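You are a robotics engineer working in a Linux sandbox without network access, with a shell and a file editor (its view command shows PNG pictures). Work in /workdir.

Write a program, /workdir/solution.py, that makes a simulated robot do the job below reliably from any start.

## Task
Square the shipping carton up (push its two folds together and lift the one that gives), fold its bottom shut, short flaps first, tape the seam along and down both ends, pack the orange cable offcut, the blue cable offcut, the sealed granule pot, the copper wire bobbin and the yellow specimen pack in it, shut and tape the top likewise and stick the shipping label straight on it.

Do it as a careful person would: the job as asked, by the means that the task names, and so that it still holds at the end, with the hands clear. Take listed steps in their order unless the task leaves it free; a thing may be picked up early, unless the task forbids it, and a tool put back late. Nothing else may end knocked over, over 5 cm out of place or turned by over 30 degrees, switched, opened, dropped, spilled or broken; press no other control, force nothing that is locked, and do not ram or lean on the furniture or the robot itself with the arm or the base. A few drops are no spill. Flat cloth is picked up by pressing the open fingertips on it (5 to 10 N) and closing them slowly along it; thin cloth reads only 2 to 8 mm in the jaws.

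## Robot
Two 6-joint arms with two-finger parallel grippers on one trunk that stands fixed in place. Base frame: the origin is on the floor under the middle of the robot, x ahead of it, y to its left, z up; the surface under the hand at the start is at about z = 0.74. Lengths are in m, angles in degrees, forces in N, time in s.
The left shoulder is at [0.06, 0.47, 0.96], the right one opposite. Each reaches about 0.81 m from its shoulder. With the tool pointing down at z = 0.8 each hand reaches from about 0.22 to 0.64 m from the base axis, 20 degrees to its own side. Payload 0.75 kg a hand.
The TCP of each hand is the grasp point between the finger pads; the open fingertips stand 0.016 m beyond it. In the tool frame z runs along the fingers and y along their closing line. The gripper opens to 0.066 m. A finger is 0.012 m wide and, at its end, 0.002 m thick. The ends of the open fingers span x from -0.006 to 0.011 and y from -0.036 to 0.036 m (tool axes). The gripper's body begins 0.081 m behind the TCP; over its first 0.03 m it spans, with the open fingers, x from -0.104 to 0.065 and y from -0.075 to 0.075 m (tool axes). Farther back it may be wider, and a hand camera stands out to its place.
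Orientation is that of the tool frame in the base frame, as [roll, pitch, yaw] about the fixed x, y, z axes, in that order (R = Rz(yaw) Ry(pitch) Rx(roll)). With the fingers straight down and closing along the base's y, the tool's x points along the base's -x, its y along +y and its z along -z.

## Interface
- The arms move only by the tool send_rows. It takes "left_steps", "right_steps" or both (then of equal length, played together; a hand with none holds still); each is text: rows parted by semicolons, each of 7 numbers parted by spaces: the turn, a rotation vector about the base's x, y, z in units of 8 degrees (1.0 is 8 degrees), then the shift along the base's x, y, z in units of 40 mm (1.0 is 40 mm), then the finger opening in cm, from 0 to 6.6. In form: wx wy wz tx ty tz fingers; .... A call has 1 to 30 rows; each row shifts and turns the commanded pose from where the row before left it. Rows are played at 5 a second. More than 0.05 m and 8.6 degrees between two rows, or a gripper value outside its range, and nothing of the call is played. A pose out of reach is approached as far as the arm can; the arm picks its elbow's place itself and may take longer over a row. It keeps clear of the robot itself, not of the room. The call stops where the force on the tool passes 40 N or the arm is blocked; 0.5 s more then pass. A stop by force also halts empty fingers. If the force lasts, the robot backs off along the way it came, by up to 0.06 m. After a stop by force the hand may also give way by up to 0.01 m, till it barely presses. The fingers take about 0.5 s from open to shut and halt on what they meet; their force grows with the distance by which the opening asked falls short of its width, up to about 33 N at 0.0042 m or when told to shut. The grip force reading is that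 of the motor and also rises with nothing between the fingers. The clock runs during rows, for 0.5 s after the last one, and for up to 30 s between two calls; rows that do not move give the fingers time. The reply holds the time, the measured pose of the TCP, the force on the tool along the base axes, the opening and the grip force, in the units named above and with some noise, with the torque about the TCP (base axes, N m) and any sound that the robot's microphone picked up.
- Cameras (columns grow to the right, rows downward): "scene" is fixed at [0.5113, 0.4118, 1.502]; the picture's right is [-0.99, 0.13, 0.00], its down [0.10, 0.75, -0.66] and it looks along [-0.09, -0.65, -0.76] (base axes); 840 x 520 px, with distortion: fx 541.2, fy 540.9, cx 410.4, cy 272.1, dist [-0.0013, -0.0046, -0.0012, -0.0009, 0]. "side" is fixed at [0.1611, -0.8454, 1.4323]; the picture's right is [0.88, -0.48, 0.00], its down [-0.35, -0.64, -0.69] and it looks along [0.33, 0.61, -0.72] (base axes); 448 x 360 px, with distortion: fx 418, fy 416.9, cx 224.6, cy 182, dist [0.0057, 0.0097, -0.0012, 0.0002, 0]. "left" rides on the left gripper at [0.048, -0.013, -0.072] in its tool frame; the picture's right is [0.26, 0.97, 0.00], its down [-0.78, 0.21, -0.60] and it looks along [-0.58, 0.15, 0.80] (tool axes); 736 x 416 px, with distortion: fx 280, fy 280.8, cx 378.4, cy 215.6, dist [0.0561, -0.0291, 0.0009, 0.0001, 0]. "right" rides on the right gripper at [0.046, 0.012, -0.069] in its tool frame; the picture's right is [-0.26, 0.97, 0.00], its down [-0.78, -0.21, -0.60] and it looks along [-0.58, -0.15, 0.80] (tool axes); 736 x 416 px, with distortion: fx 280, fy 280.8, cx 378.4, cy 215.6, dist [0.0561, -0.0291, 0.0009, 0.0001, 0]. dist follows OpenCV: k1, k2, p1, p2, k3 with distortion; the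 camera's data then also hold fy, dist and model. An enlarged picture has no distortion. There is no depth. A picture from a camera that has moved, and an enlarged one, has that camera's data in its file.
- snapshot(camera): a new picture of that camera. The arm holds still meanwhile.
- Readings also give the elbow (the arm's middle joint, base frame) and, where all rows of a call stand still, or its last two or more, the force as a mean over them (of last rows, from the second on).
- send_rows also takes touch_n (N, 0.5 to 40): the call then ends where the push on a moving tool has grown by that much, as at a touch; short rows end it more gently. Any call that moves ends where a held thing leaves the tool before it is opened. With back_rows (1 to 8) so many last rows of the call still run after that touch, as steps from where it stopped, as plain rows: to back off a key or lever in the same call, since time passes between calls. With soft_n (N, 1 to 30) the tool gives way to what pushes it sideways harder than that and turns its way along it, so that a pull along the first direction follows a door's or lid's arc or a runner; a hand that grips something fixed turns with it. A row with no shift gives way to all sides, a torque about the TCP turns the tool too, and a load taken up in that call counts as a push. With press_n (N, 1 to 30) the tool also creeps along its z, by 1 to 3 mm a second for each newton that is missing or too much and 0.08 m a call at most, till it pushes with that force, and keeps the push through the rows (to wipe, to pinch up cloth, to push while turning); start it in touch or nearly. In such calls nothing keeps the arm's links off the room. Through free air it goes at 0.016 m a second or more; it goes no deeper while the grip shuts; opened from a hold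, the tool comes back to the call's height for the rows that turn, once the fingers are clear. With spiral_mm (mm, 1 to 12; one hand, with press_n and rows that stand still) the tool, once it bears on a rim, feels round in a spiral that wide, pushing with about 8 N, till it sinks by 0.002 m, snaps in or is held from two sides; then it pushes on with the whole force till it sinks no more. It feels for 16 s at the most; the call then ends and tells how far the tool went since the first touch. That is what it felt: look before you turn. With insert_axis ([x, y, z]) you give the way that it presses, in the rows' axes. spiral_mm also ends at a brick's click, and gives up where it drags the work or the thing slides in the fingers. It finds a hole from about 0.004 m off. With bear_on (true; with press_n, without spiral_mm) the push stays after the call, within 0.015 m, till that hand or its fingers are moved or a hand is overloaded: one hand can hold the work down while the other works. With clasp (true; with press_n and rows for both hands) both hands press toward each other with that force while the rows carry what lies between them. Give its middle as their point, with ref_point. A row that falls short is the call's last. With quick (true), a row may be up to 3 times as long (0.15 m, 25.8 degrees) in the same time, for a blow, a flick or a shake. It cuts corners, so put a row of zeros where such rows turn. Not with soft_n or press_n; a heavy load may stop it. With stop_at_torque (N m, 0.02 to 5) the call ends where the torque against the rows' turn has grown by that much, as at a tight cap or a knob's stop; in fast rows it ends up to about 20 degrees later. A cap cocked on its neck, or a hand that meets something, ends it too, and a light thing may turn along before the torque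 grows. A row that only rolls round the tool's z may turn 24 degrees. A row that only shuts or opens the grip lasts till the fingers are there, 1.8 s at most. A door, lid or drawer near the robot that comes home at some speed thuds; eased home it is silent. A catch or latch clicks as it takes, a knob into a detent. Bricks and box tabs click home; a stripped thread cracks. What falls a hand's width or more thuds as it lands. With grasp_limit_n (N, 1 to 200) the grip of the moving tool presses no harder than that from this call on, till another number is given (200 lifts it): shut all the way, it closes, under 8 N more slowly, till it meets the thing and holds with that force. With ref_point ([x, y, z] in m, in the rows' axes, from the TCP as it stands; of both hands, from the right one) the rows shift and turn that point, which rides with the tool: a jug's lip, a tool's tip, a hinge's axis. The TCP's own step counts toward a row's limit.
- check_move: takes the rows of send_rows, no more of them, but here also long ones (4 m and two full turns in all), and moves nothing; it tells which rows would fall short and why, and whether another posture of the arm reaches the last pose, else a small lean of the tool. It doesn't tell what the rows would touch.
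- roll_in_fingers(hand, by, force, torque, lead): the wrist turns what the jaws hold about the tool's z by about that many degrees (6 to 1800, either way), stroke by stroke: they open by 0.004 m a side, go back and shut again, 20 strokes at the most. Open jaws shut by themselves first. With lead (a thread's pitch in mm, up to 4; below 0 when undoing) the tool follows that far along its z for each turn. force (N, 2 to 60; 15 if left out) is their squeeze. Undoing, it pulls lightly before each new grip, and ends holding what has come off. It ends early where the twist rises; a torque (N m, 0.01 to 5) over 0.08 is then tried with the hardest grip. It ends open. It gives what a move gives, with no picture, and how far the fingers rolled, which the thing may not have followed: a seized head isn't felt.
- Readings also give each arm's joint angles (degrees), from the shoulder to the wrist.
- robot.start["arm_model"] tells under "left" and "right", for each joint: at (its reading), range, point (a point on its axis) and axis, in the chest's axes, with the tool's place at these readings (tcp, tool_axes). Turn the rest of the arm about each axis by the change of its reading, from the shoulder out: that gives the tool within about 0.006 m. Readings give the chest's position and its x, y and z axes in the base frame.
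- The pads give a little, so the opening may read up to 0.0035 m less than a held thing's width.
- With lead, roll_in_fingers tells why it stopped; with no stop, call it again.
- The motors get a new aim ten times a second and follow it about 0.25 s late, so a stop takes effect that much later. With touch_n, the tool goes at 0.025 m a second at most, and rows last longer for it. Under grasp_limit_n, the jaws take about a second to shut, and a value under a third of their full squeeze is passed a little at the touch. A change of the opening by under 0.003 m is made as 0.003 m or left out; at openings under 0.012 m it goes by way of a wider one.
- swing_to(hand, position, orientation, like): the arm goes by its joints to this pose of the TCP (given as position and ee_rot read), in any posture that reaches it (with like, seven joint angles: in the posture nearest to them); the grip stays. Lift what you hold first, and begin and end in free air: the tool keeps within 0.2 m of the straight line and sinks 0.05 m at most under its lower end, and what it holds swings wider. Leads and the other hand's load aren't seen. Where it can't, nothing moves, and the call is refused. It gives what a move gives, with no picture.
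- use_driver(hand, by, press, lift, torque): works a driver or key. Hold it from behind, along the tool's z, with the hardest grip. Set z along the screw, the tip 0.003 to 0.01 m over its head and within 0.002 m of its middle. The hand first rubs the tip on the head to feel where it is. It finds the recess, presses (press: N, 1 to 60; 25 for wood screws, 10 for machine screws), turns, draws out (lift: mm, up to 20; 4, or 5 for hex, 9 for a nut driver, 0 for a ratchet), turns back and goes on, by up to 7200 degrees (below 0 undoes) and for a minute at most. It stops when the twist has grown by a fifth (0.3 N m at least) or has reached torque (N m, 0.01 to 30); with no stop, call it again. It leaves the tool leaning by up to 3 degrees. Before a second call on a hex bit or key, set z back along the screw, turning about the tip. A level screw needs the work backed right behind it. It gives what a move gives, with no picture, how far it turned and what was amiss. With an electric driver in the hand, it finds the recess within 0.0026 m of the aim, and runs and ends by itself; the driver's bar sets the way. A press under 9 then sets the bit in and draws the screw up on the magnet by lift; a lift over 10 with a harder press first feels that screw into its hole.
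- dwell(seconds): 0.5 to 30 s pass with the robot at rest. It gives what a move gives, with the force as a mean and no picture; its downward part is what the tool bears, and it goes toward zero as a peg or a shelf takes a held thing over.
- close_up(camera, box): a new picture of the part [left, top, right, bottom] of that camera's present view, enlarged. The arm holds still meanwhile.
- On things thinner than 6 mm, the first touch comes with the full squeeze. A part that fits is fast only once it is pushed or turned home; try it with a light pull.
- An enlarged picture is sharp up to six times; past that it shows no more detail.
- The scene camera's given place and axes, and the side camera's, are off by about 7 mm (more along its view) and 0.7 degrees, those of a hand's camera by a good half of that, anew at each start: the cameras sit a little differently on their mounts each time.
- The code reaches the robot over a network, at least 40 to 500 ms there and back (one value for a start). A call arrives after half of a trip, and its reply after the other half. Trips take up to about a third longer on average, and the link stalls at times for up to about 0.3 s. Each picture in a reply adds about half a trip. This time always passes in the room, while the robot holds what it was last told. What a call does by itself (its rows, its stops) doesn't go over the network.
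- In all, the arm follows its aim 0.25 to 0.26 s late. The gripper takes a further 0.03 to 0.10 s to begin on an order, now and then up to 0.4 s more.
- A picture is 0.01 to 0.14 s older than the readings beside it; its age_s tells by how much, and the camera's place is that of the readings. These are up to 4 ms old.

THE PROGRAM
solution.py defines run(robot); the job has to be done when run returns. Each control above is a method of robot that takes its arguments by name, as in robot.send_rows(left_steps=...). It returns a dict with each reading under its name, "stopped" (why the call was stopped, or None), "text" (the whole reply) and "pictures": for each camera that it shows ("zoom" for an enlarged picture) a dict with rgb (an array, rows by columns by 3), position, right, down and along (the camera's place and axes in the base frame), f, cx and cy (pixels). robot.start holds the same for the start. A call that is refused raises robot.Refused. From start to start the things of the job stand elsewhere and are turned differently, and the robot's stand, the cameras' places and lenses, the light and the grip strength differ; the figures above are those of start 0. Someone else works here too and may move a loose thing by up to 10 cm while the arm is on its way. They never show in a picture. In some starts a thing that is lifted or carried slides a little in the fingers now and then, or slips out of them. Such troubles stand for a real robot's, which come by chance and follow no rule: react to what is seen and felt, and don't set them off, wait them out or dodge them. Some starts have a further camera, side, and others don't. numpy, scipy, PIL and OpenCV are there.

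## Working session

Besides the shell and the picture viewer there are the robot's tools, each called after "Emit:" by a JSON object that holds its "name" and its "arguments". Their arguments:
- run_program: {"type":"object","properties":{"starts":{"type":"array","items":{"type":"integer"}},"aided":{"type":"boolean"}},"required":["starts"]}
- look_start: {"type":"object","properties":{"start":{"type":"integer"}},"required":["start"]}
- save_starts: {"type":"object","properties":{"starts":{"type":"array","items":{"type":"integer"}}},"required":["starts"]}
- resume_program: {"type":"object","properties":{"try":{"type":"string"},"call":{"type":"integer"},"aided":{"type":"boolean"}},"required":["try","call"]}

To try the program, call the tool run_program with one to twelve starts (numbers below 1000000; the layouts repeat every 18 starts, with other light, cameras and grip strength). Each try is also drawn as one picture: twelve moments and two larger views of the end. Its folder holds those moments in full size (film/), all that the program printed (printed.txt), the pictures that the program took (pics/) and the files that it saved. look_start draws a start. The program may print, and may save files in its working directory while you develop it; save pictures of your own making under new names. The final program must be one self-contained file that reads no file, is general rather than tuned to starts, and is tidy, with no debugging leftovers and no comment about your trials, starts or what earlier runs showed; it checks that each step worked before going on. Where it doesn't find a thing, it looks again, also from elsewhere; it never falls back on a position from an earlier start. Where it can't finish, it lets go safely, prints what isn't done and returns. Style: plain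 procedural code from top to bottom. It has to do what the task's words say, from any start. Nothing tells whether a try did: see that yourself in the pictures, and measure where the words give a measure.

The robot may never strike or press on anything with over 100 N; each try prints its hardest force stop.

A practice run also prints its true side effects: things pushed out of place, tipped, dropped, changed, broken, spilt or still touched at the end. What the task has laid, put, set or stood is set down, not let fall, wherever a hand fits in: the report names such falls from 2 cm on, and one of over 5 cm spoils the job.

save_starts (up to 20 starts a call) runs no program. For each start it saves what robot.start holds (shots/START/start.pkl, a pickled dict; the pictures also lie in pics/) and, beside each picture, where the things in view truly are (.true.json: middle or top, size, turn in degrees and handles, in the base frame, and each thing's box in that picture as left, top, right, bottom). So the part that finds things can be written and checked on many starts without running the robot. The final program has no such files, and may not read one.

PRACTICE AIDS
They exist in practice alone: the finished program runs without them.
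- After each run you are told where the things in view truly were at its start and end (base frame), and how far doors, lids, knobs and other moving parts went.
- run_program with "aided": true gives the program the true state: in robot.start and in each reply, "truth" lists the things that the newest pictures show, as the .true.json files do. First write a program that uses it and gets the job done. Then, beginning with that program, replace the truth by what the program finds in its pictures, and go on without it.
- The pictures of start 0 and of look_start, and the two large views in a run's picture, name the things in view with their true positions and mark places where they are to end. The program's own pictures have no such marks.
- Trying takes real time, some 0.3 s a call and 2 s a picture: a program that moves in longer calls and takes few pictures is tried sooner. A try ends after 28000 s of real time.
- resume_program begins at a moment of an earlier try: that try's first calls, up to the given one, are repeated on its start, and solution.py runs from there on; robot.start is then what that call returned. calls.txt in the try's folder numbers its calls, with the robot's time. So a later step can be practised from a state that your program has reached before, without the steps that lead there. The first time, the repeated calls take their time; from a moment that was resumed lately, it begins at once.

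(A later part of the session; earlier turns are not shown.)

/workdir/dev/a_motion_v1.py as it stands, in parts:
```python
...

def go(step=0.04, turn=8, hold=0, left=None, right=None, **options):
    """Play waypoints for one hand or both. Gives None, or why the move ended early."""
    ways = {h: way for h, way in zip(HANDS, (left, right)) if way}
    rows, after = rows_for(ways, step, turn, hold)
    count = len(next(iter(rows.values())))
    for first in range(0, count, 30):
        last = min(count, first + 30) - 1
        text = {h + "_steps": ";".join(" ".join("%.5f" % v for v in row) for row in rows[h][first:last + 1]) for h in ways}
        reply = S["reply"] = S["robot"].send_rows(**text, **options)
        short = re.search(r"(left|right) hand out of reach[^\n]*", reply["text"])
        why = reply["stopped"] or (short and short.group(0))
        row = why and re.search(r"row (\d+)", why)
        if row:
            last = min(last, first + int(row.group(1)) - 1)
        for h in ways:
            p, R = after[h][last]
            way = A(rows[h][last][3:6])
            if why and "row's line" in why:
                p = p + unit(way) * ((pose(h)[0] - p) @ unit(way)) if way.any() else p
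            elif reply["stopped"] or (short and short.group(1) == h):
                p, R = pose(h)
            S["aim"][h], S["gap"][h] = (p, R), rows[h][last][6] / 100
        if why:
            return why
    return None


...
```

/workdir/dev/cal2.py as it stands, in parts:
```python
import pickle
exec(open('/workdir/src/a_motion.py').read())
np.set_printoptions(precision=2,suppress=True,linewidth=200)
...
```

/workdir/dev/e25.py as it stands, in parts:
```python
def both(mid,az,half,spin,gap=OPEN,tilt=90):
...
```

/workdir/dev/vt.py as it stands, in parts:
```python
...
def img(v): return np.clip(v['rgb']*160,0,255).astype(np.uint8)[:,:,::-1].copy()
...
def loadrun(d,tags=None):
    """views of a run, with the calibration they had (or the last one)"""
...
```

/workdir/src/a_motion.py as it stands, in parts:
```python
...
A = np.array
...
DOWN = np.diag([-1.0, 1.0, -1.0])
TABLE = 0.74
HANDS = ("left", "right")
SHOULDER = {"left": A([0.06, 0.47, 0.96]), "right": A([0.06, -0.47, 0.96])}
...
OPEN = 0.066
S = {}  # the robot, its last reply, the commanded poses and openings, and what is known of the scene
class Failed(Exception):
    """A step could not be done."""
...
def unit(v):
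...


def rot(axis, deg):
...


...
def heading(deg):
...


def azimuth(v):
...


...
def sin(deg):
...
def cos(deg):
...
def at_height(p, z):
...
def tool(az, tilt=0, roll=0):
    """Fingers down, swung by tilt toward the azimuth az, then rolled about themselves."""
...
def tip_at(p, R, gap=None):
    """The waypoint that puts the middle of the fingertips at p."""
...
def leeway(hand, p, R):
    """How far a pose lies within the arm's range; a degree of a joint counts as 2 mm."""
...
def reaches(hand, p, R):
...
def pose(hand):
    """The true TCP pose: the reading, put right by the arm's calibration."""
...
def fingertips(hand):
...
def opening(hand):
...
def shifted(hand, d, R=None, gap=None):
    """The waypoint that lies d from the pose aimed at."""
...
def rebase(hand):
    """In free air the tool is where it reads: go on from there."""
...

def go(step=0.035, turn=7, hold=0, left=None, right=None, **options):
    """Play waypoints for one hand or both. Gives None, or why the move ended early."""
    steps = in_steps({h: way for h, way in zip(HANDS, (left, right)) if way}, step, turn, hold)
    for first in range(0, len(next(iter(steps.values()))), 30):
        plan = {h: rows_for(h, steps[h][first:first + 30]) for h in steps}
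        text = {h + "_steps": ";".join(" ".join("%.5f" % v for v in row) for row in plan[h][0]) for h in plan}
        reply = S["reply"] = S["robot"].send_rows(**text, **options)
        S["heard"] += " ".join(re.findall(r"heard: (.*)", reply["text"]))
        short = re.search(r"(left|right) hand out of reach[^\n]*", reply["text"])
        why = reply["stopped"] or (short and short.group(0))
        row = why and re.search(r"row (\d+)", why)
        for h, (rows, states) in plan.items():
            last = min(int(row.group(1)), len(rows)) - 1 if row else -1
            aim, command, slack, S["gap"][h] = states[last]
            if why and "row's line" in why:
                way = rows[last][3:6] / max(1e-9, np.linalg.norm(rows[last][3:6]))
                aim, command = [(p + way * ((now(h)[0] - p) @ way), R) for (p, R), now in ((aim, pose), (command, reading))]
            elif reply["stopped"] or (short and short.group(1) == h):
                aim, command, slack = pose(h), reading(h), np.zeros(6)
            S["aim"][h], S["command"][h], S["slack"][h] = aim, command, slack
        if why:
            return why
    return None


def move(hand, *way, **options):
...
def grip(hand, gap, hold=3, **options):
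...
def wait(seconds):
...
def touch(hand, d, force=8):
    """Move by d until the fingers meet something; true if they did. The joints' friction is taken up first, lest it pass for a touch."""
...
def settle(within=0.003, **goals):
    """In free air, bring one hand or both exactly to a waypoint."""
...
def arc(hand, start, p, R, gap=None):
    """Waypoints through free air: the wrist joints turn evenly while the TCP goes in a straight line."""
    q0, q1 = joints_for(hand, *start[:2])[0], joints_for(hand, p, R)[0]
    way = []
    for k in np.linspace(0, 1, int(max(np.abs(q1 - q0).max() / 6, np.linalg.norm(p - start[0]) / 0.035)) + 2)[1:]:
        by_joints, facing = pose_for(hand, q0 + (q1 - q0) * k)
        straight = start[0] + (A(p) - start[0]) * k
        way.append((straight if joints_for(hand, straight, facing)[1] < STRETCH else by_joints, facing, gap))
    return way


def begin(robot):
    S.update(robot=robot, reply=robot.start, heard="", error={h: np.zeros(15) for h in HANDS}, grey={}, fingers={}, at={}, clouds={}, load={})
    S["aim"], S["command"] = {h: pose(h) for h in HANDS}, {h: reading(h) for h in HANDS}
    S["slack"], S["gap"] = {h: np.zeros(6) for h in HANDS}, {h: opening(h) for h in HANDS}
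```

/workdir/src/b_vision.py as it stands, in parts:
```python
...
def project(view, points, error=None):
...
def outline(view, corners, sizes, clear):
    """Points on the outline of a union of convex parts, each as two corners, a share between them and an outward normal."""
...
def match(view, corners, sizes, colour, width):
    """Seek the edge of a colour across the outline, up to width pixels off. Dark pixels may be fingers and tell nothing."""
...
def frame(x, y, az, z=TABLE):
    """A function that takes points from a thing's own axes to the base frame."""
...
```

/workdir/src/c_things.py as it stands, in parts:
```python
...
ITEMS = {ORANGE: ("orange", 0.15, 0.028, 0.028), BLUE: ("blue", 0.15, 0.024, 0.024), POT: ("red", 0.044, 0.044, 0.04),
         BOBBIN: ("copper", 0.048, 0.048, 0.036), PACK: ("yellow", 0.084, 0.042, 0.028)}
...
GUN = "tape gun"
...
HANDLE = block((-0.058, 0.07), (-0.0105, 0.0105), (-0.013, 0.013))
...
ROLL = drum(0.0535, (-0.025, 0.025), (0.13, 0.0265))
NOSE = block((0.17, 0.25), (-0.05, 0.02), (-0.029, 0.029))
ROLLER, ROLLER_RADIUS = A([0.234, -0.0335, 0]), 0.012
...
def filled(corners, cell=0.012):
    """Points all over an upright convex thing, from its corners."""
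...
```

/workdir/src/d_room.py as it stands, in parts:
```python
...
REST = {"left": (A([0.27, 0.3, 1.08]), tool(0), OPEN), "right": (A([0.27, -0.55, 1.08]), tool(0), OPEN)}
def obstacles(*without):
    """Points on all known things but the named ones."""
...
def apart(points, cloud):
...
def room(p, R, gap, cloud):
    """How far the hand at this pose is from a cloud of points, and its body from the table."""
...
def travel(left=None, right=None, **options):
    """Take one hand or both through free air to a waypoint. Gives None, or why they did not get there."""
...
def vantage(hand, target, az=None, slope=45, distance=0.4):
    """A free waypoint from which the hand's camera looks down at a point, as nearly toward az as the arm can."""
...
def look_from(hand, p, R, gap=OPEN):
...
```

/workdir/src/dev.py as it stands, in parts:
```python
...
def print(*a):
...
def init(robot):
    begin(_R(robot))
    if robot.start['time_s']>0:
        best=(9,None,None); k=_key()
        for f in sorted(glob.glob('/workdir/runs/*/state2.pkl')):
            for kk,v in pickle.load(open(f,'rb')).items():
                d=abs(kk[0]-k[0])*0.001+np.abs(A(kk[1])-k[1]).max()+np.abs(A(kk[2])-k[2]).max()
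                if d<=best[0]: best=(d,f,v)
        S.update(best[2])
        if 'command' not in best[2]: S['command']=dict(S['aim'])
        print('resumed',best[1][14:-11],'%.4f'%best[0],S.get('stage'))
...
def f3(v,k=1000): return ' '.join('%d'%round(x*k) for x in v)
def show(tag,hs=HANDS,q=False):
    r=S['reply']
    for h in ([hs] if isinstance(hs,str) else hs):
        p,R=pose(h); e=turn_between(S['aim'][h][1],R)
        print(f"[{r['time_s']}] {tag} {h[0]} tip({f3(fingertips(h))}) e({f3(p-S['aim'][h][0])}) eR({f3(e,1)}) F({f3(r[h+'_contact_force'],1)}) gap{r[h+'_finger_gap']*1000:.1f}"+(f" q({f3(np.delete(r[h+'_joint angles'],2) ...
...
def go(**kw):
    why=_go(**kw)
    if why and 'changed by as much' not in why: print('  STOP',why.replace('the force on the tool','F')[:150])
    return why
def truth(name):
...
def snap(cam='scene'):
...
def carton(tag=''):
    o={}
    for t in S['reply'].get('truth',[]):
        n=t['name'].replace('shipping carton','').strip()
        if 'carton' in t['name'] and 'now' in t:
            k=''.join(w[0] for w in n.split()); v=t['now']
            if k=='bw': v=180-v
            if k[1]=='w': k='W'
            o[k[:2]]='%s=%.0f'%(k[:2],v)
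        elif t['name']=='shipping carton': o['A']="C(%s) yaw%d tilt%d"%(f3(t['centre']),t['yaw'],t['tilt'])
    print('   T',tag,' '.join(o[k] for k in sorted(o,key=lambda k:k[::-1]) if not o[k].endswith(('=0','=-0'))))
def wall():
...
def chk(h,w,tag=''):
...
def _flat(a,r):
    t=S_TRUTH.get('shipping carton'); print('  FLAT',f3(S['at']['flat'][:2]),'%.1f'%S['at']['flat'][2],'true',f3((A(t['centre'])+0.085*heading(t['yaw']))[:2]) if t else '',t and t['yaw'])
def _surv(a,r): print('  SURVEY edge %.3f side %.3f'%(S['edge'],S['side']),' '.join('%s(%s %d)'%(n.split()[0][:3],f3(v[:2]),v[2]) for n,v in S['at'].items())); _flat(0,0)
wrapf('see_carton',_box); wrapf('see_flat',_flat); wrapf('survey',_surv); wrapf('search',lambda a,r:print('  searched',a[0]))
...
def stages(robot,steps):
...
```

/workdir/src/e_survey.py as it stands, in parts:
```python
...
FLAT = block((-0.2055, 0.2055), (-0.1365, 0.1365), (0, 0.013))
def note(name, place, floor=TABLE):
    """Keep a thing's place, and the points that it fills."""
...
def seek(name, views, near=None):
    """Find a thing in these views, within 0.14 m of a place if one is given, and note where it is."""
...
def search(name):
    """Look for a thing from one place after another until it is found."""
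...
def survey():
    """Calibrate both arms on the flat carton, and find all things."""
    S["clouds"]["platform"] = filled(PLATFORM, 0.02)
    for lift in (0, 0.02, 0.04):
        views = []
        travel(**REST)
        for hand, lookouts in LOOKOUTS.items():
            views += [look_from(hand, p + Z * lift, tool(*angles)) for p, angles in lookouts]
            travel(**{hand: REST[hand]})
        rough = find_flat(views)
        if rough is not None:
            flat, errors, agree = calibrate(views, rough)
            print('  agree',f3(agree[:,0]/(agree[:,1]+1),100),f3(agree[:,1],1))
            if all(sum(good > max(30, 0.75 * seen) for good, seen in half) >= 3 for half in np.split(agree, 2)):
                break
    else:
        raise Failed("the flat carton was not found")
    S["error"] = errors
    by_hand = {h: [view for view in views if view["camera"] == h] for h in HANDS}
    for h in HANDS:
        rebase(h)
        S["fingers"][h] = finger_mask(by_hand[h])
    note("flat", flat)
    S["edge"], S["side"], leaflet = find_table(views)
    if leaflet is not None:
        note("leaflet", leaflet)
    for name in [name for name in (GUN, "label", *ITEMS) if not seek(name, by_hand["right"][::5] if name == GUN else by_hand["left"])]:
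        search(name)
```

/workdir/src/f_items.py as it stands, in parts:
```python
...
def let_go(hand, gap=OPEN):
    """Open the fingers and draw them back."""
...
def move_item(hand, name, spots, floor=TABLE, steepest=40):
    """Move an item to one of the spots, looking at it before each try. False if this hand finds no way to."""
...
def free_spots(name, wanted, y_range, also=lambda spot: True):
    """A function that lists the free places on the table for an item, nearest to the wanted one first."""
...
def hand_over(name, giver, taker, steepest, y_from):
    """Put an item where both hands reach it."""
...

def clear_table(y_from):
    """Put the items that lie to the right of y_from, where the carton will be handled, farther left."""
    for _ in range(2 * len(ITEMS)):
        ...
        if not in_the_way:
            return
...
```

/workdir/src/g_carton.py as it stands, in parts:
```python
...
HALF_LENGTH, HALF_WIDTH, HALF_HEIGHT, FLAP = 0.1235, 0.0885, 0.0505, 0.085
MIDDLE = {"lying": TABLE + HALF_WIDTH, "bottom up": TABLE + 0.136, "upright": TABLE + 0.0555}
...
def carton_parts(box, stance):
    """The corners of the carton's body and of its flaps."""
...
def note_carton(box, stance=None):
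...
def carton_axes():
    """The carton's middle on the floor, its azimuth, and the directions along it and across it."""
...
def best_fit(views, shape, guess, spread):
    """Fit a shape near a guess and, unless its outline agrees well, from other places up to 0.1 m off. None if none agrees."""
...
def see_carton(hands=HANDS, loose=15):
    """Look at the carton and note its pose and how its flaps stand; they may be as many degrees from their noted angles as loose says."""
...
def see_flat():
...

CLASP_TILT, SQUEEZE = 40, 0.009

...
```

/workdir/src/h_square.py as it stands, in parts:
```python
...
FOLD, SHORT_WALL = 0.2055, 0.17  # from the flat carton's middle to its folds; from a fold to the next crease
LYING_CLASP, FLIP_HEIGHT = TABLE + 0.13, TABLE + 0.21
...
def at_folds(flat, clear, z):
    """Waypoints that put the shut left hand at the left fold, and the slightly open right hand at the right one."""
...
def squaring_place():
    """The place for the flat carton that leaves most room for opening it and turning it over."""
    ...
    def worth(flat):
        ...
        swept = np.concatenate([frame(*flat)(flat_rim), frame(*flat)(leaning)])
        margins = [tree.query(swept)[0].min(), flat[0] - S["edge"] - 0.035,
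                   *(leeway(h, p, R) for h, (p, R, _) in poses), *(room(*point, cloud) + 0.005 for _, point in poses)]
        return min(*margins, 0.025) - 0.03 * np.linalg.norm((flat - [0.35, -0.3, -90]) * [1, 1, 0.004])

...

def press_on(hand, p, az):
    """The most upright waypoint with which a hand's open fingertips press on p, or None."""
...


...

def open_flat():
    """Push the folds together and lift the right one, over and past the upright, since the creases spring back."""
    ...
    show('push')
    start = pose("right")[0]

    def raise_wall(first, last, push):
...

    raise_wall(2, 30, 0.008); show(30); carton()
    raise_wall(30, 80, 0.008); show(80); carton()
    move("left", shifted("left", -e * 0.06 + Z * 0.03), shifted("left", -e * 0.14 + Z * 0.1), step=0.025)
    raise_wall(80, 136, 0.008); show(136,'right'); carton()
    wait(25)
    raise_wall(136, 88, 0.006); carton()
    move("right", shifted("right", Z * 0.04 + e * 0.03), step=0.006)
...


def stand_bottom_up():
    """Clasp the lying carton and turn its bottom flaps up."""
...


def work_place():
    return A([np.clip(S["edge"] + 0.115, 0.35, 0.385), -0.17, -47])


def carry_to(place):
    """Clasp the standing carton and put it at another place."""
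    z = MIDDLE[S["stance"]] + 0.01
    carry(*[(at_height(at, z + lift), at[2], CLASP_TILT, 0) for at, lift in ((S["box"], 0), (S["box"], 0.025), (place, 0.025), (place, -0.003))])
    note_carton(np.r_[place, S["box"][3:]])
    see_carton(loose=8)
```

```bash
cd /workdir && python3 - <<'EOF'
s=open('src/g_carton.py').read()
a=s.index('CLASP_TILT, SQUEEZE')
s=s[:a]+'''YAW_TILT, SET_TILT, SQUEEZE = 40, 60, 0.005


def clasp_on(point, az, tilt, spin, clear=-SQUEEZE):
    """Waypoints that put the open fingertips of both hands at the carton's end walls, on either side of a point."""
    poses = {}
    for hand, inward, R in (("left", heading(az), tool(az, tilt, -spin)), ("right", -heading(az), tool(az + 180, tilt, spin))):
        edge = max(0.011 * R[:, 0] @ inward, -0.006 * R[:, 0] @ inward)
        poses[hand] = tip_at(point - inward * (HALF_LENGTH + clear + edge), R, OPEN)
    return poses


def together(poses, **options):
    """Play a list of waypoints for both hands."""
    return go(**{h: [both[h] for both in poses] for h in HANDS}, **options)


def margin(poses, cloud):
    """The least leeway and room of some (hand, waypoint) pairs."""
    return min(min(leeway(h, p, R), room(p, R, gap, cloud) + 0.005) for h, (p, R, gap) in poses)


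def clasp_margin(keys):
    return margin([pair for key in keys for pair in clasp_on(*key, 0.01).items()], obstacles("carton"))


def carry(keys):
    """Clasp the carton at the first of some poses, each given as for clasp_on, carry it through the others and let go."""
    rows = [np.r_[key] for key in keys]
    way = [k for a, b in zip(rows, rows[1:]) for k in np.linspace(a, b, int(np.abs((b - a) / [0.012, 0.012, 0.012, 3, 4, 6]).max()) + 2)[1:]]
    if travel(**clasp_on(*keys[0], 0.022)):
        return
    settle(**clasp_on(*keys[0], 0.022))
    together([clasp_on(*keys[0])], step=0.005, hold=1); show('clasp')
    if together([clasp_on(k[:3], *k[3:]) for k in way], hold=1):
        drop = min(fingertips(h)[2] for h in HANDS) - keys[-1][0][2]
        go(**{h: [shifted(h, -Z * drop)] for h in HANDS}, step=0.008)
    show('carried')
    apart_by = unit(at_height(fingertips("left") - fingertips("right"), 0)) * 0.03
    go(left=[shifted("left", apart_by)], right=[shifted("right", -apart_by)], step=0.006)
    for h in HANDS:
        rebase(h)
'''
open('src/g_carton.py','w').write(s)

s=open('src/h_square.py').read()
a=s.index('def press_on'); b=s.index('def open_flat')
s=s[:a]+'''def press_on(hand, p):
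    """The most upright waypoint with which a hand's open fingertips press on p, or None."""
    for tilt in range(0, 56, 5):
        point = tip_at(p + Z * 0.006 * sin(tilt), tool(azimuth(p - SHOULDER[hand]), tilt), OPEN)
        if reaches(hand, point[0] - Z * 0.01, point[1]) and room(*point, obstacles("flat")) > 0.005:
            return point
    return None


def give(hand, p):
    """How far a hand's command has to lie below a surface at p for each newton of push."""
    return 0.005 * np.linalg.norm((p - SHOULDER[hand])[:2]) ** 2


def drag_flat(goal):
    """Slide the flat carton to its place under the fingertips. It takes both hands to turn it."""
    for _ in range(6):
        see_flat()
        flat = S["at"]["flat"]
        if np.linalg.norm(flat[:2] - goal[:2]) < 0.011 and abs(flat[2] - goal[2]) < 5:
            return
        across = np.clip(0.35 - frame(*flat)((-0.17, 0, 0))[0], -0.09, 0.09)
        spots, target = {"left": (-0.17, across, 0.01), "right": (0.1, 0, 0.011)}, goal.copy()
        if abs(flat[2] - goal[2]) < 4 or not all(press_on(h, frame(*at)(spots[h])) for h in HANDS for at in (flat, goal)):
            spots, target[2] = {"right": (0, 0, 0.011)}, flat[2]
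            while apart(frame(*target)(filled(FLAT, 0.02)), obstacles("flat", "platform")) < 0.012 and np.linalg.norm(target - flat) > 0.02:
                target += (flat - target) * 0.15
        if not all(press_on(h, frame(*flat)(spot)) for h, spot in spots.items()):
            break
        points = {h: max((press_on(h, frame(*at)(spot)) for at in (flat, target)), key=lambda point: point[1][2, 2] if point else -9)[1] for h, spot in spots.items()}

        def pressing(at, force):
            return {h: tip_at(frame(*at)(spot) - Z * force * give(h, frame(*at)(spot)), points[h], OPEN) for h, spot in spots.items()}

        travel(**{h: (p + Z * 0.025, R, gap) for h, (p, R, gap) in pressing(flat, 0).items()})
        go(**{h: [pressing(at, 7)[h] for at in (flat, target)] for h in spots}, step=0.008); show('drag')
        go(**{h: [shifted(h, at_height(S["aim"][h][0] - pose(h)[0], 0))] for h in spots}, step=0.004)
        go(**{h: [shifted(h, Z * 0.06)] for h in spots}, step=0.02)
        note("flat", target)
    if np.linalg.norm((S["at"]["flat"] - goal) * [1, 1, 0.003]) > 0.035:
        raise Failed("the flat carton could not be drawn to where both hands reach it")


'''+s[b:]
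a=s.index('    for h in HANDS:\n        touch(h, -Z * 0.04)\n    show'); b=s.index('    start = pose("right")[0]')
s=s[:a]+'''    together([at_folds(flat, 0.015, TABLE - 0.002)], step=0.006)
    go(left=[shifted("left", e * 0.017 - Z * 0.002)], right=[shifted("right", -e * 0.019)], step=0.004)
    show('push')
'''+s[b:]
s=s.replace('''    raise_wall(2, 30, 0.008); show(30); carton()
    raise_wall(30, 80, 0.008); show(80); carton()
''','''    raise_wall(2, 80, 0.006)
''').replace("raise_wall(80, 136, 0.008); show(136,'right'); carton()","raise_wall(80, 136, 0.006); show(136,'right')").replace("raise_wall(136, 88, 0.006); carton()","raise_wall(136, 88, 0.005)")
s=s.replace('''        margins = [tree.query(swept)[0].min(), flat[0] - S["edge"] - 0.035,
                   *(leeway(h, p, R) for h, (p, R, _) in poses), *(room(*point, cloud) + 0.005 for _, point in poses)]
        return min(*margins, 0.025) - 0.03 * np.linalg.norm((flat - [0.35, -0.3, -90]) * [1, 1, 0.004])''','''        least = min(tree.query(swept)[0].min(), flat[0] - S["edge"] - 0.035, margin(poses, cloud), 0.025)
        return least - 0.03 * np.linalg.norm((flat - [0.35, -0.3, -90]) * [1, 1, 0.004])''')
a=s.index('def stand_bottom_up')
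s=s[:a]+'''def work_place():
    return A([np.clip(S["edge"] + 0.115, 0.35, 0.385), -0.17, -47])


def moving_keys(start, end, stance):
    z = MIDDLE[stance] + 0.01
    return [(at_height(at, z + lift), at[2], YAW_TILT, 0) for at, lift in ((start, 0), (start, 0.025), (end, 0.025), (end, -0.003))]


def standing_place(stance, y):
    """A place for the carton to stand squarely before the robot, near y, from which both hands can take it to the work place."""
    cloud = obstacles("carton", *ITEMS)

    def worth(place):
        body = filled(carton_parts(np.r_[place, np.zeros(5)], stance)[0] * [1, 1, 0] + Z * 0.8, 0.03)
        least = min(clasp_margin(moving_keys(place, place, stance)[:2]), apart(body, cloud), place[0] - S["edge"] - 0.06, 0.025)
        return least - 0.05 * np.linalg.norm(place[:2] - [work_place()[0], y])

    return max((A([x, y + dy, -90]) for x in np.arange(0.31, 0.4, 0.015) for dy in np.arange(-0.06, 0.09, 0.02)), key=worth)


def stand_bottom_up():
    """Clasp the lying carton and turn its bottom flaps up."""
    centre, az, e, n = carton_axes()
    rise = LYING_CLASP - MIDDLE["lying"]
    point = at_height(centre, LYING_CLASP) - e * rise * sin(S["box"][3])
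    place = standing_place("bottom up", -0.17)
    there = at_height(place, MIDDLE["bottom up"] - 0.002) + X * rise
    high, over = at_height(point, FLIP_HEIGHT), at_height(there, FLIP_HEIGHT)
    carry([(point, az, 90, 90), (high, az, 90, 90), (high, az, 90, 180), (over, -90, 90, 180), (over, -90, SET_TILT, 180), (there, -90, SET_TILT, 180)])
    note_carton(np.r_[place, S["box"][3], 0, 0, 0, 0], "bottom up")
    see_carton(loose=3)


def carry_to(place):
    """Clasp the standing carton and put it at another place."""
    for _ in range(3):
        carry(moving_keys(S["box"], place, S["stance"]))
        note_carton(np.r_[place, S["box"][3:]])
        see_carton(loose=8)
        if np.linalg.norm((S["box"][:3] - place) * [1, 1, 0.003]) < 0.018:
            return
    raise Failed("the carton could not be put in place")
'''
open('src/h_square.py','w').write(s)

s=open('src/f_items.py').read()
a=s.index('def clear_table')
s=s[:a]+'''def on_table():
    return [name for name in ITEMS if name not in S["packed"]]


def check_items():
    """See whether the items still lie where they did."""
    views = [look_from("left", (0.27, y, 1.12), tool(0)) for y in (0.1, 0.24)]
    for name in [name for name in on_table() if not seek(name, views, S["at"][name])]:
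        if not seek(name, [look_from("left", *vantage("left", at_height(S["at"][name], TABLE), slope=65, distance=0.28))], S["at"][name]):
            search(name)


def clear_table(y_from):
    """Put the items that lie to the right of y_from, where the carton will be handled, farther left."""
    for _ in range(4):
        check_items()
        in_the_way = sorted((name for name in on_table() if S["clouds"][name][:, 1].min() < y_from), key=lambda name: -S["at"][name][1])
        if not in_the_way:
            return
        for name in in_the_way:
            if not move_item("left", name, free_spots(name, (0.38, 0.3), (y_from + 0.02, S["side"] - 0.03))):
                travel(left=REST["left"])
                hand_over(name, "right", "left", 40, -0.1)
    raise Failed("there is no room for the carton")
'''
open('src/f_items.py','w').write(s)
s=open('src/a_motion.py').read()
s=s.replace('load={})','load={}, packed=[])').replace('max() / 6, np.linalg.norm(p - start[0]) / 0.035))','max() / 8, np.linalg.norm(p - start[0]) / 0.04))').replace('def go(step=0.035, turn=7,','def go(step=0.04, turn=8,')
open('src/a_motion.py','w').write(s)
s=open('src/e_survey.py').read()
s=s.replace("            print('  agree',f3(agree[:,0]/(agree[:,1]+1),100),f3(agree[:,1],1))\n","")
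open('src/e_survey.py','w').write(s)
EOF
sed -i 's/load={})/load={},packed=[])/' dev/vt.py
cat > src/i_flaps.py <<'EOF'


# ---------------------------------------------------------------- the flaps

def carton_top():
    return MIDDLE[S["stance"]] + HALF_HEIGHT + 0.003


def flap_tips(out, hinge, facing, first, last, radius=0.063, side=1, along=0):
    """Waypoints for both hands' shut fingertips on an opposite pair of flaps, from one fold angle to another.

    The right hand takes the flap that lies toward out; hinge is the hinges' distance from the middle and their depth below the top.
    The fingers lie on the flaps' outer faces, or with side -1 on their inner faces."""
    middle = at_height(S["box"], carton_top() - hinge[1]) + along
    return {h: [tip_at(middle + way * hinge[0] + radius * (Z * cos(t) - way * sin(t)) + side * 0.004 * (Z * sin(t) + way * cos(t)), facing(h, t), 0)
                for t in np.linspace(first, last, int(abs(last - first) / 6) + 2)] for h, way in (("right", out), ("left", -out))}


def bend_pair(out, hinge, facing, first, last, back, seconds, **how):
    """Bend two flaps from one angle to another at once, hold them there so that the creases take it, and ease them back."""
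    ready = {h: way[0] for h, way in flap_tips(out, hinge, facing, first, last, **how).items()}
    travel(**{h: (p + Z * 0.05, R, gap) for h, (p, R, gap) in ready.items()})
    together([ready], step=0.015)
    if not go(**flap_tips(out, hinge, facing, first, last, **how)):
        show('bent'); carton()
        wait(seconds)
        go(**flap_tips(out, hinge, facing, last, back, **how))
    go(left=[shifted("left", Z * 0.08 - out * 0.03)], right=[shifted("right", Z * 0.08 + out * 0.03)])


def fold_short_flaps():
    _, az, e, _ = carton_axes()

    def facing(hand, t):
        return tool(az, np.interp(t, (90, 135), (36, 24))) if hand == "left" else tool(az + 180, 18)

    bend_pair(e, (0.12, 0.006), facing, -28, 140, 70, 25)
    note_carton(np.r_[S["box"][:4], 90, 90, S["box"][6:]])
    see_carton()


def fold_long_flaps():
    _, az, _, n = carton_axes()
    bend_pair(-n, (0.0865, 0.002), lambda hand, t: tool(az - 38, 48) if hand == "left" else tool(az + 127, 40), min(S["box"][6:]) - 28, 98, 35, 5, radius=0.066)
    note_carton(np.r_[S["box"][:6], 53, 53])
    see_carton()
EOF
cat > src/j_tape.py <<'EOF'


# ---------------------------------------------------------------- the tape gun

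GUN_GRIP, GUN_TILT, GUN_HANG = 0.052, 25, 52  # where on its handle it is taken, at what tilt, and how far it then swings in the fingers


def gun_in_hand(x):
    """The gun's origin and axes in the tool frame, from how far it has swung and twisted, and slid along its three axes."""
    G = rot(Z, 180) @ rot(Y, x[0]) @ DOWN @ rot(Z, x[1])
    return A([0.002, 0, -0.009]) - G @ (A([GUN_GRIP - 0.004, 0, 0]) + x[2:5]), G


def roller_at(p, forward, lean):
    """The waypoint that puts the gun's roller at p, its nose leaning that far from straight down toward the way it goes."""
    origin, G = gun_in_hand(S["gun"])
    nose, roll = forward * sin(lean) - Z * cos(lean), -forward * cos(lean) - Z * sin(lean)
    R = np.stack([nose, roll, np.cross(nose, roll)], 1) @ G.T
    return p - R @ (origin + G @ ROLLER), R


def gun_grip(place, tilt):
    return at_height(frame(*place)(X * GUN_GRIP), TABLE + 0.021), tool(place[2], tilt, 180)


def take_gun():
    for _ in range(4):
        was = S["at"][GUN]
        if not seek(GUN, [look_from("right", *vantage("right", frame(*was)(X * 0.07), was[2], 65, 0.28))]):
            search(GUN)
        p, R = gun_grip(S["at"][GUN], GUN_TILT)
        travel(right=(p - 0.05 * R[:, 2], R, 0.045))
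        settle(right=(p - 0.05 * R[:, 2], R))
        if not touch("right", 0.05 * R[:, 2], 12):
            grip("right", 0, hold=4)
            move("right", shifted("right", Z * 0.1, tool(S["at"][GUN][2], 35, 180)), step=0.006, turn=1)
            move("right", shifted("right", Z * 0.08), step=0.012, hold=2)
            if 0.015 < opening("right") < 0.027:
                S["gun"] = A([GUN_HANG, 0, 0, 0, 0], float)
                origin, G = gun_in_hand(S["gun"])
                S["load"]["right"] = origin + np.concatenate([filled(part, 0.025) for part in (HANDLE, ROLL, NOSE)]) @ G.T
                del S["clouds"][GUN]
                return
        let_go("right", 0.045)
    raise Failed("the tape gun could not be taken")


def put_gun_back():
    """Nose first, so that it swings level in the fingers as it comes down."""
    place = S.setdefault("gun home", S["at"][GUN])
    p, R = gun_grip(place, 33)
    travel(right=(p + Z * 0.1, R))
    move("right", (p + Z * 0.002,), step=0.006, hold=2)
    let_go("right", 0.045)
    note(GUN, place)
EOF
cat > dev/gun2.py <<'EOF'
def true_gun():
    for cam in('side','left','scene','right'):
        if truth('red tape gun') is None: snap(cam)
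    t=truth('red tape gun'); p,R=pose('right'); R=R@rot(Z,180)
    h=R.T@(A(t['handles'][0])-p); d=R.T@(A(t['centre'])-A(t['handles'][0]))
    a=np.degrees(np.arctan2(d[2],-d[0])); s=np.degrees(np.arcsin(d[1]/np.linalg.norm(d)))-10.3
    o,G=gun_in_hand(A([a,s,0,0,0])); return np.r_[a,s,G.T@(o-rot(Z,180)@h)]
def gun_pics():
    take_gun(); c,az,e,n=carton_axes(); top=at_height(c,carton_top())
    w=roller_at(top+e*0.03+Z*0.09,-e,0); chk('right',w); travel(right=w); S['tag']='gun'
    for a,sl in((az,15),(az-25,25),(az+15,30)): look_from('left',*vantage('left',top+e*0.03+Z*0.17,a,sl,0.3))
    x=true_gun(); print('gun',f3(x[:2],1),f3(x[2:]),'gap %.1f'%(opening('right')*1e3))
EOF
cat > dev/s1.py <<'EOF'
def plan(): S['goal']=squaring_place(); print('goal',S['goal']); clear_table(max(0.03,S['goal'][1]+FOLD+0.14))
STEPS=[('survey',survey),('cleared',plan),('dragged',lambda:drag_flat(S['goal'])),('opened',open_flat),('stood',stand_bottom_up),('atwork',lambda:carry_to(work_place())),
 ('shorts',fold_short_flaps),('longs',fold_long_flaps),('gun',gun_pics)]
def run(robot): stages(robot,STEPS)
EOF
python3 - <<'EOF'
d=open('/workdir/src/dev.py').read()
a=d.index('def show('); b=d.index('_go=go')
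d=d[:a]+'''def show(tag,hs=HANDS,q=False):
    r=S['reply']
    print(' ',tag,*[f"{h[0]}({f3(fingertips(h))}) e({f3(pose(h)[0]-S['aim'][h][0])}) F({f3(r[h+'_contact_force'],1)})"+(f" q({f3(np.delete(r[h+'_joint angles'],2),1)})" if q else '') for h in ([hs] if isinstance(hs,str) else hs)])
'''+d[b:]
d=d.replace("why.replace('the force on the tool','F')[:150]","why.replace('the force on the tool','F').replace(' hand out of reach, approached as far as the arm can','').replace(' (1 is at the shoulder)','')[:90]")
d=d.replace("if 'command' not in best[2]: S['command']=dict(S['aim'])","S.setdefault('packed',[])")
d=d.replace("print('   T',tag,' '.join(o[k] for k in sorted(o,key=lambda k:k[::-1]) if not o[k].endswith(('=0','=-0'))))","print('   T',tag,' '.join(o[k] for k in sorted(o,key=lambda k:k[::-1]) if not o[k].endswith(('=0','=-0','=1','=-1'))))")
d=d.replace('''o['A']="C(%s) yaw%d tilt%d"%(f3(t['centre']),t['yaw'],t['tilt'])''','''o['A']="C(%s) yaw%d"%(f3(t['centre']),t['yaw'])
        elif n=='inside top' and t['centre'][2]>0.84: o['B']='M(%s)'%f3(t['centre'])''')
d=d.replace("def _surv(a,r): print('  SURVEY edge %.3f side %.3f'%(S['edge'],S['side']),' '.join('%s(%s %d)'%(n.split()[0][:3],f3(v[:2]),v[2]) for n,v in S['at'].items())); _flat(0,0)","def _surv(a,r): print('  edge %.3f'%S['edge'],'leaflet',S['at'].get('leaflet'))")
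open('/workdir/src/dev.py','w').write(d)
EOF
./b.sh dev/gun2.py dev/s1.py; grep -n "dwell" runs/048_start18/calls.txt | head -3 | tr '\n' ' '
```

```text
32:32 75.0 s dwell 75:75 156.4 s dwell 134:134 253.8 s dwell 
```

Emit:
{"name": "run_program", "arguments": {"starts": [18,31], "aided": true}}

```text
start 18: the program ran to its end; ended at 205 s after 120 calls; force stops 0; side effects: none; picture: runs/049_start18/film.png
truly, at the start (base frame, m): shipping carton middle [0.481, -0.288, 0.742], turned -113.0 degrees; orange cable offcut middle [0.377, -0.091, 0.754], turned 2.0 degrees; shipping carton inside top [0.44, -0.271, 0.828], turned -113.0 degrees; blue cable offcut middle [0.392, -0.041, 0.752], turned 3.0 degrees; sealed granule pot middle [0.384, 0.129, 0.76], turned 117.0 degrees; copper wire bobbin middle [0.349, 0.033, 0.758], turned -153.0 degrees; yellow specimen pack middle [0.56, 0.094, 0.754], turned -129.0 degrees; shipping label middle [0.56, -0.05, 0.815], turned -90.0 degrees; shipping carton front bottom flap middle [0.395, -0.252, 0.742], turned to 0.0 degrees (shut 90.0, open 0.0); shipping carton left bottom flap middle [0.412, -0.221, 0.749], turned to 0.0 degrees (shut 90.0, open 0.0); shipping carton back bottom flap middle [0.329, -0.409, 0.752], turned to 0.0 degrees (shut 90.0, open 0.0); shipping carton left wall middle [0.495, -0.256, 0.749], turned to 2.0 degrees (shut 90.0, open 0.0); shipping carton back wall middle [0.415, -0.445, 0.752], turned to 178.0 degrees (shut 90.0, open 0.0); shipping carton right bottom flap middle [0.319, -0.442, 0.745], turned to -0.0 degrees (shut 90.0, open 0.0); shipping carton right wall middle [0.402, -0.477, 0.745], turned to 2.0 degrees (shut 90.0, open 0.0); shipping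 carton front top flap middle [0.568, -0.325, 0.742], turned to 0.0 degrees (shut 90.0, open 0.0)
truly, at the end (base frame, m): shipping carton middle [0.377, -0.231, 0.742], turned -124.0 degrees; orange cable offcut middle [0.524, 0.243, 0.754], turned 62.0 degrees; shipping carton inside top [0.34, -0.206, 0.828], turned -124.0 degrees; blue cable offcut middle [0.404, 0.223, 0.752], turned 33.0 degrees; sealed granule pot middle [0.384, 0.129, 0.76], turned 117.0 degrees; copper wire bobbin middle [0.365, 0.284, 0.758], turned -153.0 degrees; yellow specimen pack middle [0.56, 0.094, 0.754], turned -129.0 degrees; shipping label middle [0.56, -0.05, 0.815], turned -90.0 degrees; shipping carton back wall middle [0.282, -0.372, 0.752], turned to 178.0 degrees (shut 90.0, open 0.0); shipping carton right wall middle [0.262, -0.401, 0.745], turned to 2.0 degrees (shut 90.0, open 0.0); shipping carton back bottom flap middle [0.204, -0.319, 0.752], turned to 0.0 degrees (shut 90.0, open 0.0); shipping carton back top flap middle [0.359, -0.424, 0.752], turned to 0.0 degrees (shut 90.0, open 0.0); shipping carton left wall middle [0.397, -0.202, 0.749], turned to 2.0 degrees (shut 90.0, open 0.0); shipping carton front bottom flap middle [0.299, -0.179, 0.742], turned to 0.0 degrees (shut 90.0, open 0.0); shipping carton front top flap middle [0.455, -0.284, 0.742], turned to 0.1 degrees (shut 90.0, open 0.0); shipping carton right bottom flap middle [0.188, -0.351, 0.745], turned to -0.0 degrees (shut 90.0, open 0.0)
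truly, parts that move: shipping carton front bottom flap turns from 90 (shut) to 0 (open) degrees: 0 at the start, 0 to 0 on the way, 0 at the end; shipping carton left bottom flap turns from 90 (shut) to 0 (open) degrees: 0 at the start, 0 to 0 on the way, 0 at the end; shipping carton back bottom flap turns from 90 (shut) to 0 (open) degrees: 0 at the start, 0 to 0 on the way, 0 at the end; shipping carton left wall turns from 90 (shut) to 0 (open) degrees: 2 at the start, 2 to 2 on the way, 2 at the end; shipping carton back wall turns from 90 (shut) to 0 (open) degrees: 178 at the start, 178 to 178 on the way, 178 at the end; shipping carton right bottom flap turns from 90 (shut) to 0 (open) degrees: -0 at the start, -0 to -0 on the way, -0 at the end; shipping carton right wall turns from 90 (shut) to 0 (open) degrees: 2 at the start, 2 to 2 on the way, 2 at the end; shipping carton front top flap turns from 90 (shut) to 0 (open) degrees: 0 at the start, 0 to 0.1 on the way, 0.1 at the end

start 31: the program ran to its end; ended at 328 s after 152 calls; force stops 0; side effects: none; picture: runs/049_start31/film.png
truly, at the start (base frame, m): shipping carton middle [0.252, -0.233, 0.742], turned -84.0 degrees; orange cable offcut middle [0.283, -0.049, 0.754], turned 163.0 degrees; shipping carton inside top [0.208, -0.237, 0.828], turned -84.0 degrees; blue cable offcut middle [0.274, 0.023, 0.752], turned -3.0 degrees; sealed granule pot middle [0.345, 0.084, 0.76], turned -93.0 degrees; copper wire bobbin middle [0.372, 0.156, 0.758], turned 124.0 degrees; yellow specimen pack middle [0.521, 0.168, 0.754], turned 126.0 degrees; shipping label middle [0.481, 0.005, 0.815], turned -105.0 degrees; label feeder middle [0.506, -0.001, 0.777], turned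 -105.0 degrees; shipping carton back top flap middle [0.362, -0.393, 0.752], turned to 0.0 degrees (shut 90.0, open 0.0); shipping carton back wall middle [0.269, -0.402, 0.752], turned to 178.0 degrees (shut 90.0, open 0.0); shipping carton right top flap middle [0.362, -0.428, 0.745], turned to -0.0 degrees (shut 90.0, open 0.0); shipping carton right wall middle [0.272, -0.437, 0.745], turned to 2.0 degrees (shut 90.0, open 0.0); shipping carton front top flap middle [0.346, -0.224, 0.742], turned to 0.0 degrees (shut 90.0, open 0.0); shipping carton left top flap middle [0.338, -0.189, 0.749], turned to 0.0 degrees (shut 90.0, open 0.0); leaflet middle [0.601, -0.331, 0.873], turned -88.0 degrees
truly, at the end (base frame, m): shipping carton middle [0.273, -0.24, 0.876], turned -39.0 degrees; orange cable offcut middle [0.375, 0.232, 0.754], turned 163.0 degrees; shipping carton inside top [0.327, -0.172, 0.921], turned -39.0 degrees; blue cable offcut middle [0.376, 0.311, 0.752], turned -2.0 degrees; sealed granule pot middle [0.345, 0.084, 0.76], turned -93.0 degrees; copper wire bobbin middle [0.372, 0.156, 0.758], turned 124.0 degrees; yellow specimen pack middle [0.521, 0.168, 0.754], turned 126.0 degrees; shipping label middle [0.481, 0.005, 0.815], turned -105.0 degrees; shipping carton front bottom flap middle [0.273, -0.24, 0.97], turned to -0.9 degrees (shut 90.0, open 0.0); shipping carton left bottom flap middle [0.242, -0.105, 0.966], turned to 1.3 degrees (shut 90.0, open 0.0); shipping carton back bottom flap middle [0.4, -0.121, 0.97], turned to -0.0 degrees (shut 90.0, open 0.0); shipping carton left wall middle [0.242, -0.104, 0.876], turned to 81.3 degrees (shut 90.0, open 0.0); shipping carton right bottom flap middle [0.431, -0.256, 0.966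], turned to 1.3 degrees (shut 90.0, open 0.0); shipping carton back wall middle [0.4, -0.121, 0.876], turned to 98.7 degrees (shut 90.0, open 0.0); shipping carton right wall middle [0.432, -0.257, 0.876], turned to 81.3 degrees (shut 90.0, open 0.0); shipping carton front top flap middle [0.273, -0.239, 0.783], turned to 0.5 degrees (shut 90.0, open 0.0)
truly, parts that move: shipping carton back top flap turns from 90 (shut) to 0 (open) degrees: 0 at the start, 0 to 0 on the way, 0 at the end; shipping carton back wall turns from 90 (shut) to 0 (open) degrees: 178 at the start, 45 to 178 on the way, 98.7 at the end; shipping carton right top flap turns from 90 (shut) to 0 (open) degrees: -0 at the start, -0 to -0 on the way, -0 at the end; shipping carton right wall turns from 90 (shut) to 0 (open) degrees: 2 at the start, 2 to 135 on the way, 81.3 at the end; shipping carton front top flap turns from 90 (shut) to 0 (open) degrees: 0 at the start, 0 to 0.5 on the way, 0.5 at the end; shipping carton left top flap turns from 90 (shut) to 0 (open) degrees: 0 at the start, 0 to 0 on the way, 0 at the end; shipping carton right bottom flap turns from 90 (shut) to 0 (open) degrees: -0 at the start, -0 to 1.3 on the way, 1.3 at the end; shipping carton back bottom flap turns from 90 (shut) to 0 (open) degrees: 0 at the start, 0 to 0 on the way, -0 at the end
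```

```bash
cd /workdir; for s in 18 31; do echo "== $s"; grep -v "take\|set l" runs/049_start$s/log.txt | cut -c1-130; done
```

```text
== 18
  edge 0.262 leaflet None
MARK survey t= 68.3
goal [  0.335  -0.3   -90.   ]
    touched left 370 286 751 F 0 -1 -2
    touched left 535 246 752 F -4 1 1
MARK cleared t= 152.5
  FLAT 455 -364 -112.0 true 448 -366 -113.0
  drag l(270 242 1107) e(0 2 0) F(4 -4 1) r(335 -303 752) e(0 -3 5) F(7 2 0)
  FLAT 355 -307 -122.4 true 350 -309 -123.0
  drag l(270 242 1108) e(-1 3 0) F(2 -3 0) r(337 -298 752) e(2 2 5) F(9 2 2)
  FLAT 337 -300 -123.1 true 329 -302 -124.0
  drag l(270 243 1109) e(-1 3 1) F(2 -2 0) r(339 -300 752) e(4 -1 5) F(10 3 7)
  FLAT 332 -299 -123.2 true 325 -301 -124.0
  drag l(270 243 1109) e(-1 3 1) F(2 -2 0) r(335 -298 752) e(0 2 5) F(-14 -4 24)
  FLAT 336 -299 -123.6 true 329 -300 -124.0
  drag l(270 243 1110) e(-1 4 2) F(1 -1 1) r(337 -298 752) e(2 2 5) F(3 3 12)
  FLAT 336 -299 -123.7 true 328 -301 -124.0
  drag l(270 243 1110) e(-1 4 2) F(0 -1 1) r(336 -299 752) e(1 1 5) F(-1 3 20)
FAILED dragged the flat carton could not be drawn to where both hands reach it
== 31
  edge 0.186 leaflet [ 0.518 -0.316  0.   ]
MARK survey t= 68.7
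goal [  0.32  -0.36 -90.  ]
    touched left 375 311 744 F 0 0 4
    touched left 374 231 744 F -2 2 0
MARK cleared t= 124.5
  FLAT 261 -316 -84.7 true 261 -318 -84.0
  drag l(269 241 1109) e(0 1 -1) F(3 -3 1) r(324 -353 754) e(3 7 6) F(-13 4 23)
  FLAT 324 -360 -84.5 true 321 -364 -85.0
  drag l(269 241 1109) e(0 2 0) F(2 -2 1) r(324 -361 754) e(4 -1 6) F(4 -2 17)
  FLAT 322 -359 -84.5 true 319 -363 -85.0
  drag l(269 241 1110) e(-1 2 0) F(1 -2 1) r(323 -360 754) e(3 0 6) F(2 1 19)
  FLAT 322 -359 -84.5 true 319 -363 -85.0
  drag l(269 242 1110) e(-1 2 1) F(2 -2 1) r(322 -359 754) e(2 1 6) F(0 1 21)
  FLAT 321 -359 -84.5 true 318 -363 -85.0
  drag l(269 242 1111) e(-1 2 1) F(2 -2 0) r(324 -360 754) e(3 0 6) F(-1 -1 22)
  FLAT 321 -359 -84.2 true 318 -362 -85.0
  drag l(269 242 1111) e(-1 3 2) F(1 -2 1) r(322 -359 754) e(2 1 6) F(0 0 19)
MARK dragged t= 179.2
  push l(301 -158 742) e(1 1 5) F(-5 14 8) r(348 -562 751) e(8 -7 9) F(7 -9 10)
  136 r(325 -274 870) e(7 -3 12) F(-4 -10 27)
  BOX lying 318 -295 -87 4 0 0 1 0 agree 0.71
   T  C(317 -296 742) yaw-87 W=92
MARK opened t= 246.6
  clasp l(316 -171 869) e(4 3 -1) F(-7 27 9) r(326 -416 870) e(1 -6 0) F(6 -20 -7)
  carried l(363 -46 877) e(-4 -1 3) F(1 -2 3) r(364 -294 874) e(-2 0 0) F(2 -1 4)
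  BOX bottom up 340 -176 -108 12 2 0 -1 0 agree 0.67
   T  C(254 -165 876) yaw-105 W=100
MARK stood t= 282.4
  clasp l(376 -56 883) e(-1 3 -3) F(-6 11 1) r(302 -294 885) e(0 -1 -1) F(-8 -5 1)
  carried l(264 -78 884) e(-3 1 1) F(0 -1 4) r(435 -263 873) e(1 -3 -10) F(4 -2 4)
  STOP right: row 6 (row 6: joint 5 at its end; short by 0.006 m and 1.0 degrees)
  BOX bottom up 335 -180 -44 2 -1 0 0 -2 agree 0.68
   T  C(269 -241 876) yaw-46 W=89
  clasp l(244 -95 883) e(-2 1 -3) F(-5 15 0) r(427 -268 885) e(3 -3 -1) F(15 -2 -3)
  carried l(267 -79 882) e(1 1 -1) F(-1 -2 3) r(436 -263 882) e(2 -3 -1) F(4 -2 4)
  BOX bottom up 329 -173 -37 3 0 2 2 -3 agree 0.61
   T  C(273 -240 876) yaw-39 W=81
  STOP right: row 16 (row 16: joint 5 at its end; short by 0.009 m and 4.0 degrees)
  BOX bottom up 339 -183 -38 -5 2 1 3 -4 agree 0.71
   T  C(273 -240 876) yaw-39 W=81
FAILED atwork the carton could not be put in place
```

```bash
cd /workdir && cat > dev/t_box.py <<'EOF'
exec(open('/workdir/dev/vt.py').read())
def true_box(v,stance):
    T=v['truth']; t=T.get('shipping carton'); W=[x['now'] if 'back' not in n else 180-x['now'] for n,x in T.items() if n.endswith('wall')]
    if not t or not W: return None
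    c=A(t['centre'])+heading(t['yaw']+W[0])*HALF_WIDTH*(1 if stance=='bottom up' else 0); return A([c[0],c[1],t['yaw'],W[0]-90])
def fitted(v,shape,im=None):
    im=img(v) if im is None else im
    for colour,parts in shape:
        c=project(v,np.concatenate(parts)); sz=[len(q) for q in parts]; p=outline(v,c,sz,2.5)[3]
        for q in p: cv2.circle(im,tuple(np.int32(q*16)),20,(0,0,255),-1,cv2.LINE_AA,4)
        i,j,t,e,n,_=match(v,c,sz,colour,3); ok=np.abs(((c[i]*(1-t)+c[j]*t-e)*n).sum(1))<2
        for q in (c[i]*(1-t)+c[j]*t)[ok]: cv2.circle(im,tuple(np.int32(q*16)),22,(0,255,0),-1,cv2.LINE_AA,4)
    return im
if 'NOMAIN' not in globals():
    V=loadrun(sys.argv[1]); V=[v for v in V if v['tag']=='see_carton']; k=int(sys.argv[2]); stance=sys.argv[3]; W=V[k:k+2]
    x=best_fit(W,lambda x:[('card',carton_parts(x,stance))],W[0]['extra']['box'],[0.03,0.03,10,6]+[8]*4); print(len(V),x*[1e3,1e3,1,1,1,1,1,1],S['agreement'],[true_box(v,stance) for v in W])
    cv2.imwrite('/tmp/m.png',np.hstack([fitted(v,[('card',carton_parts(x,stance))])[:330,130:620] for v in W]))
EOF
python3 dev/t_box.py 049_start31 4 "bottom up"
```

```text
10 [ 334.95 -180.28  -43.64    1.9    -0.55    0.14    0.12   -2.45] 0.6837606837606838 [array([  0.33,  -0.18, -46.  ,  -0.9 ]), array([  0.33,  -0.18, -46.  ,  -0.9 ])]
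```

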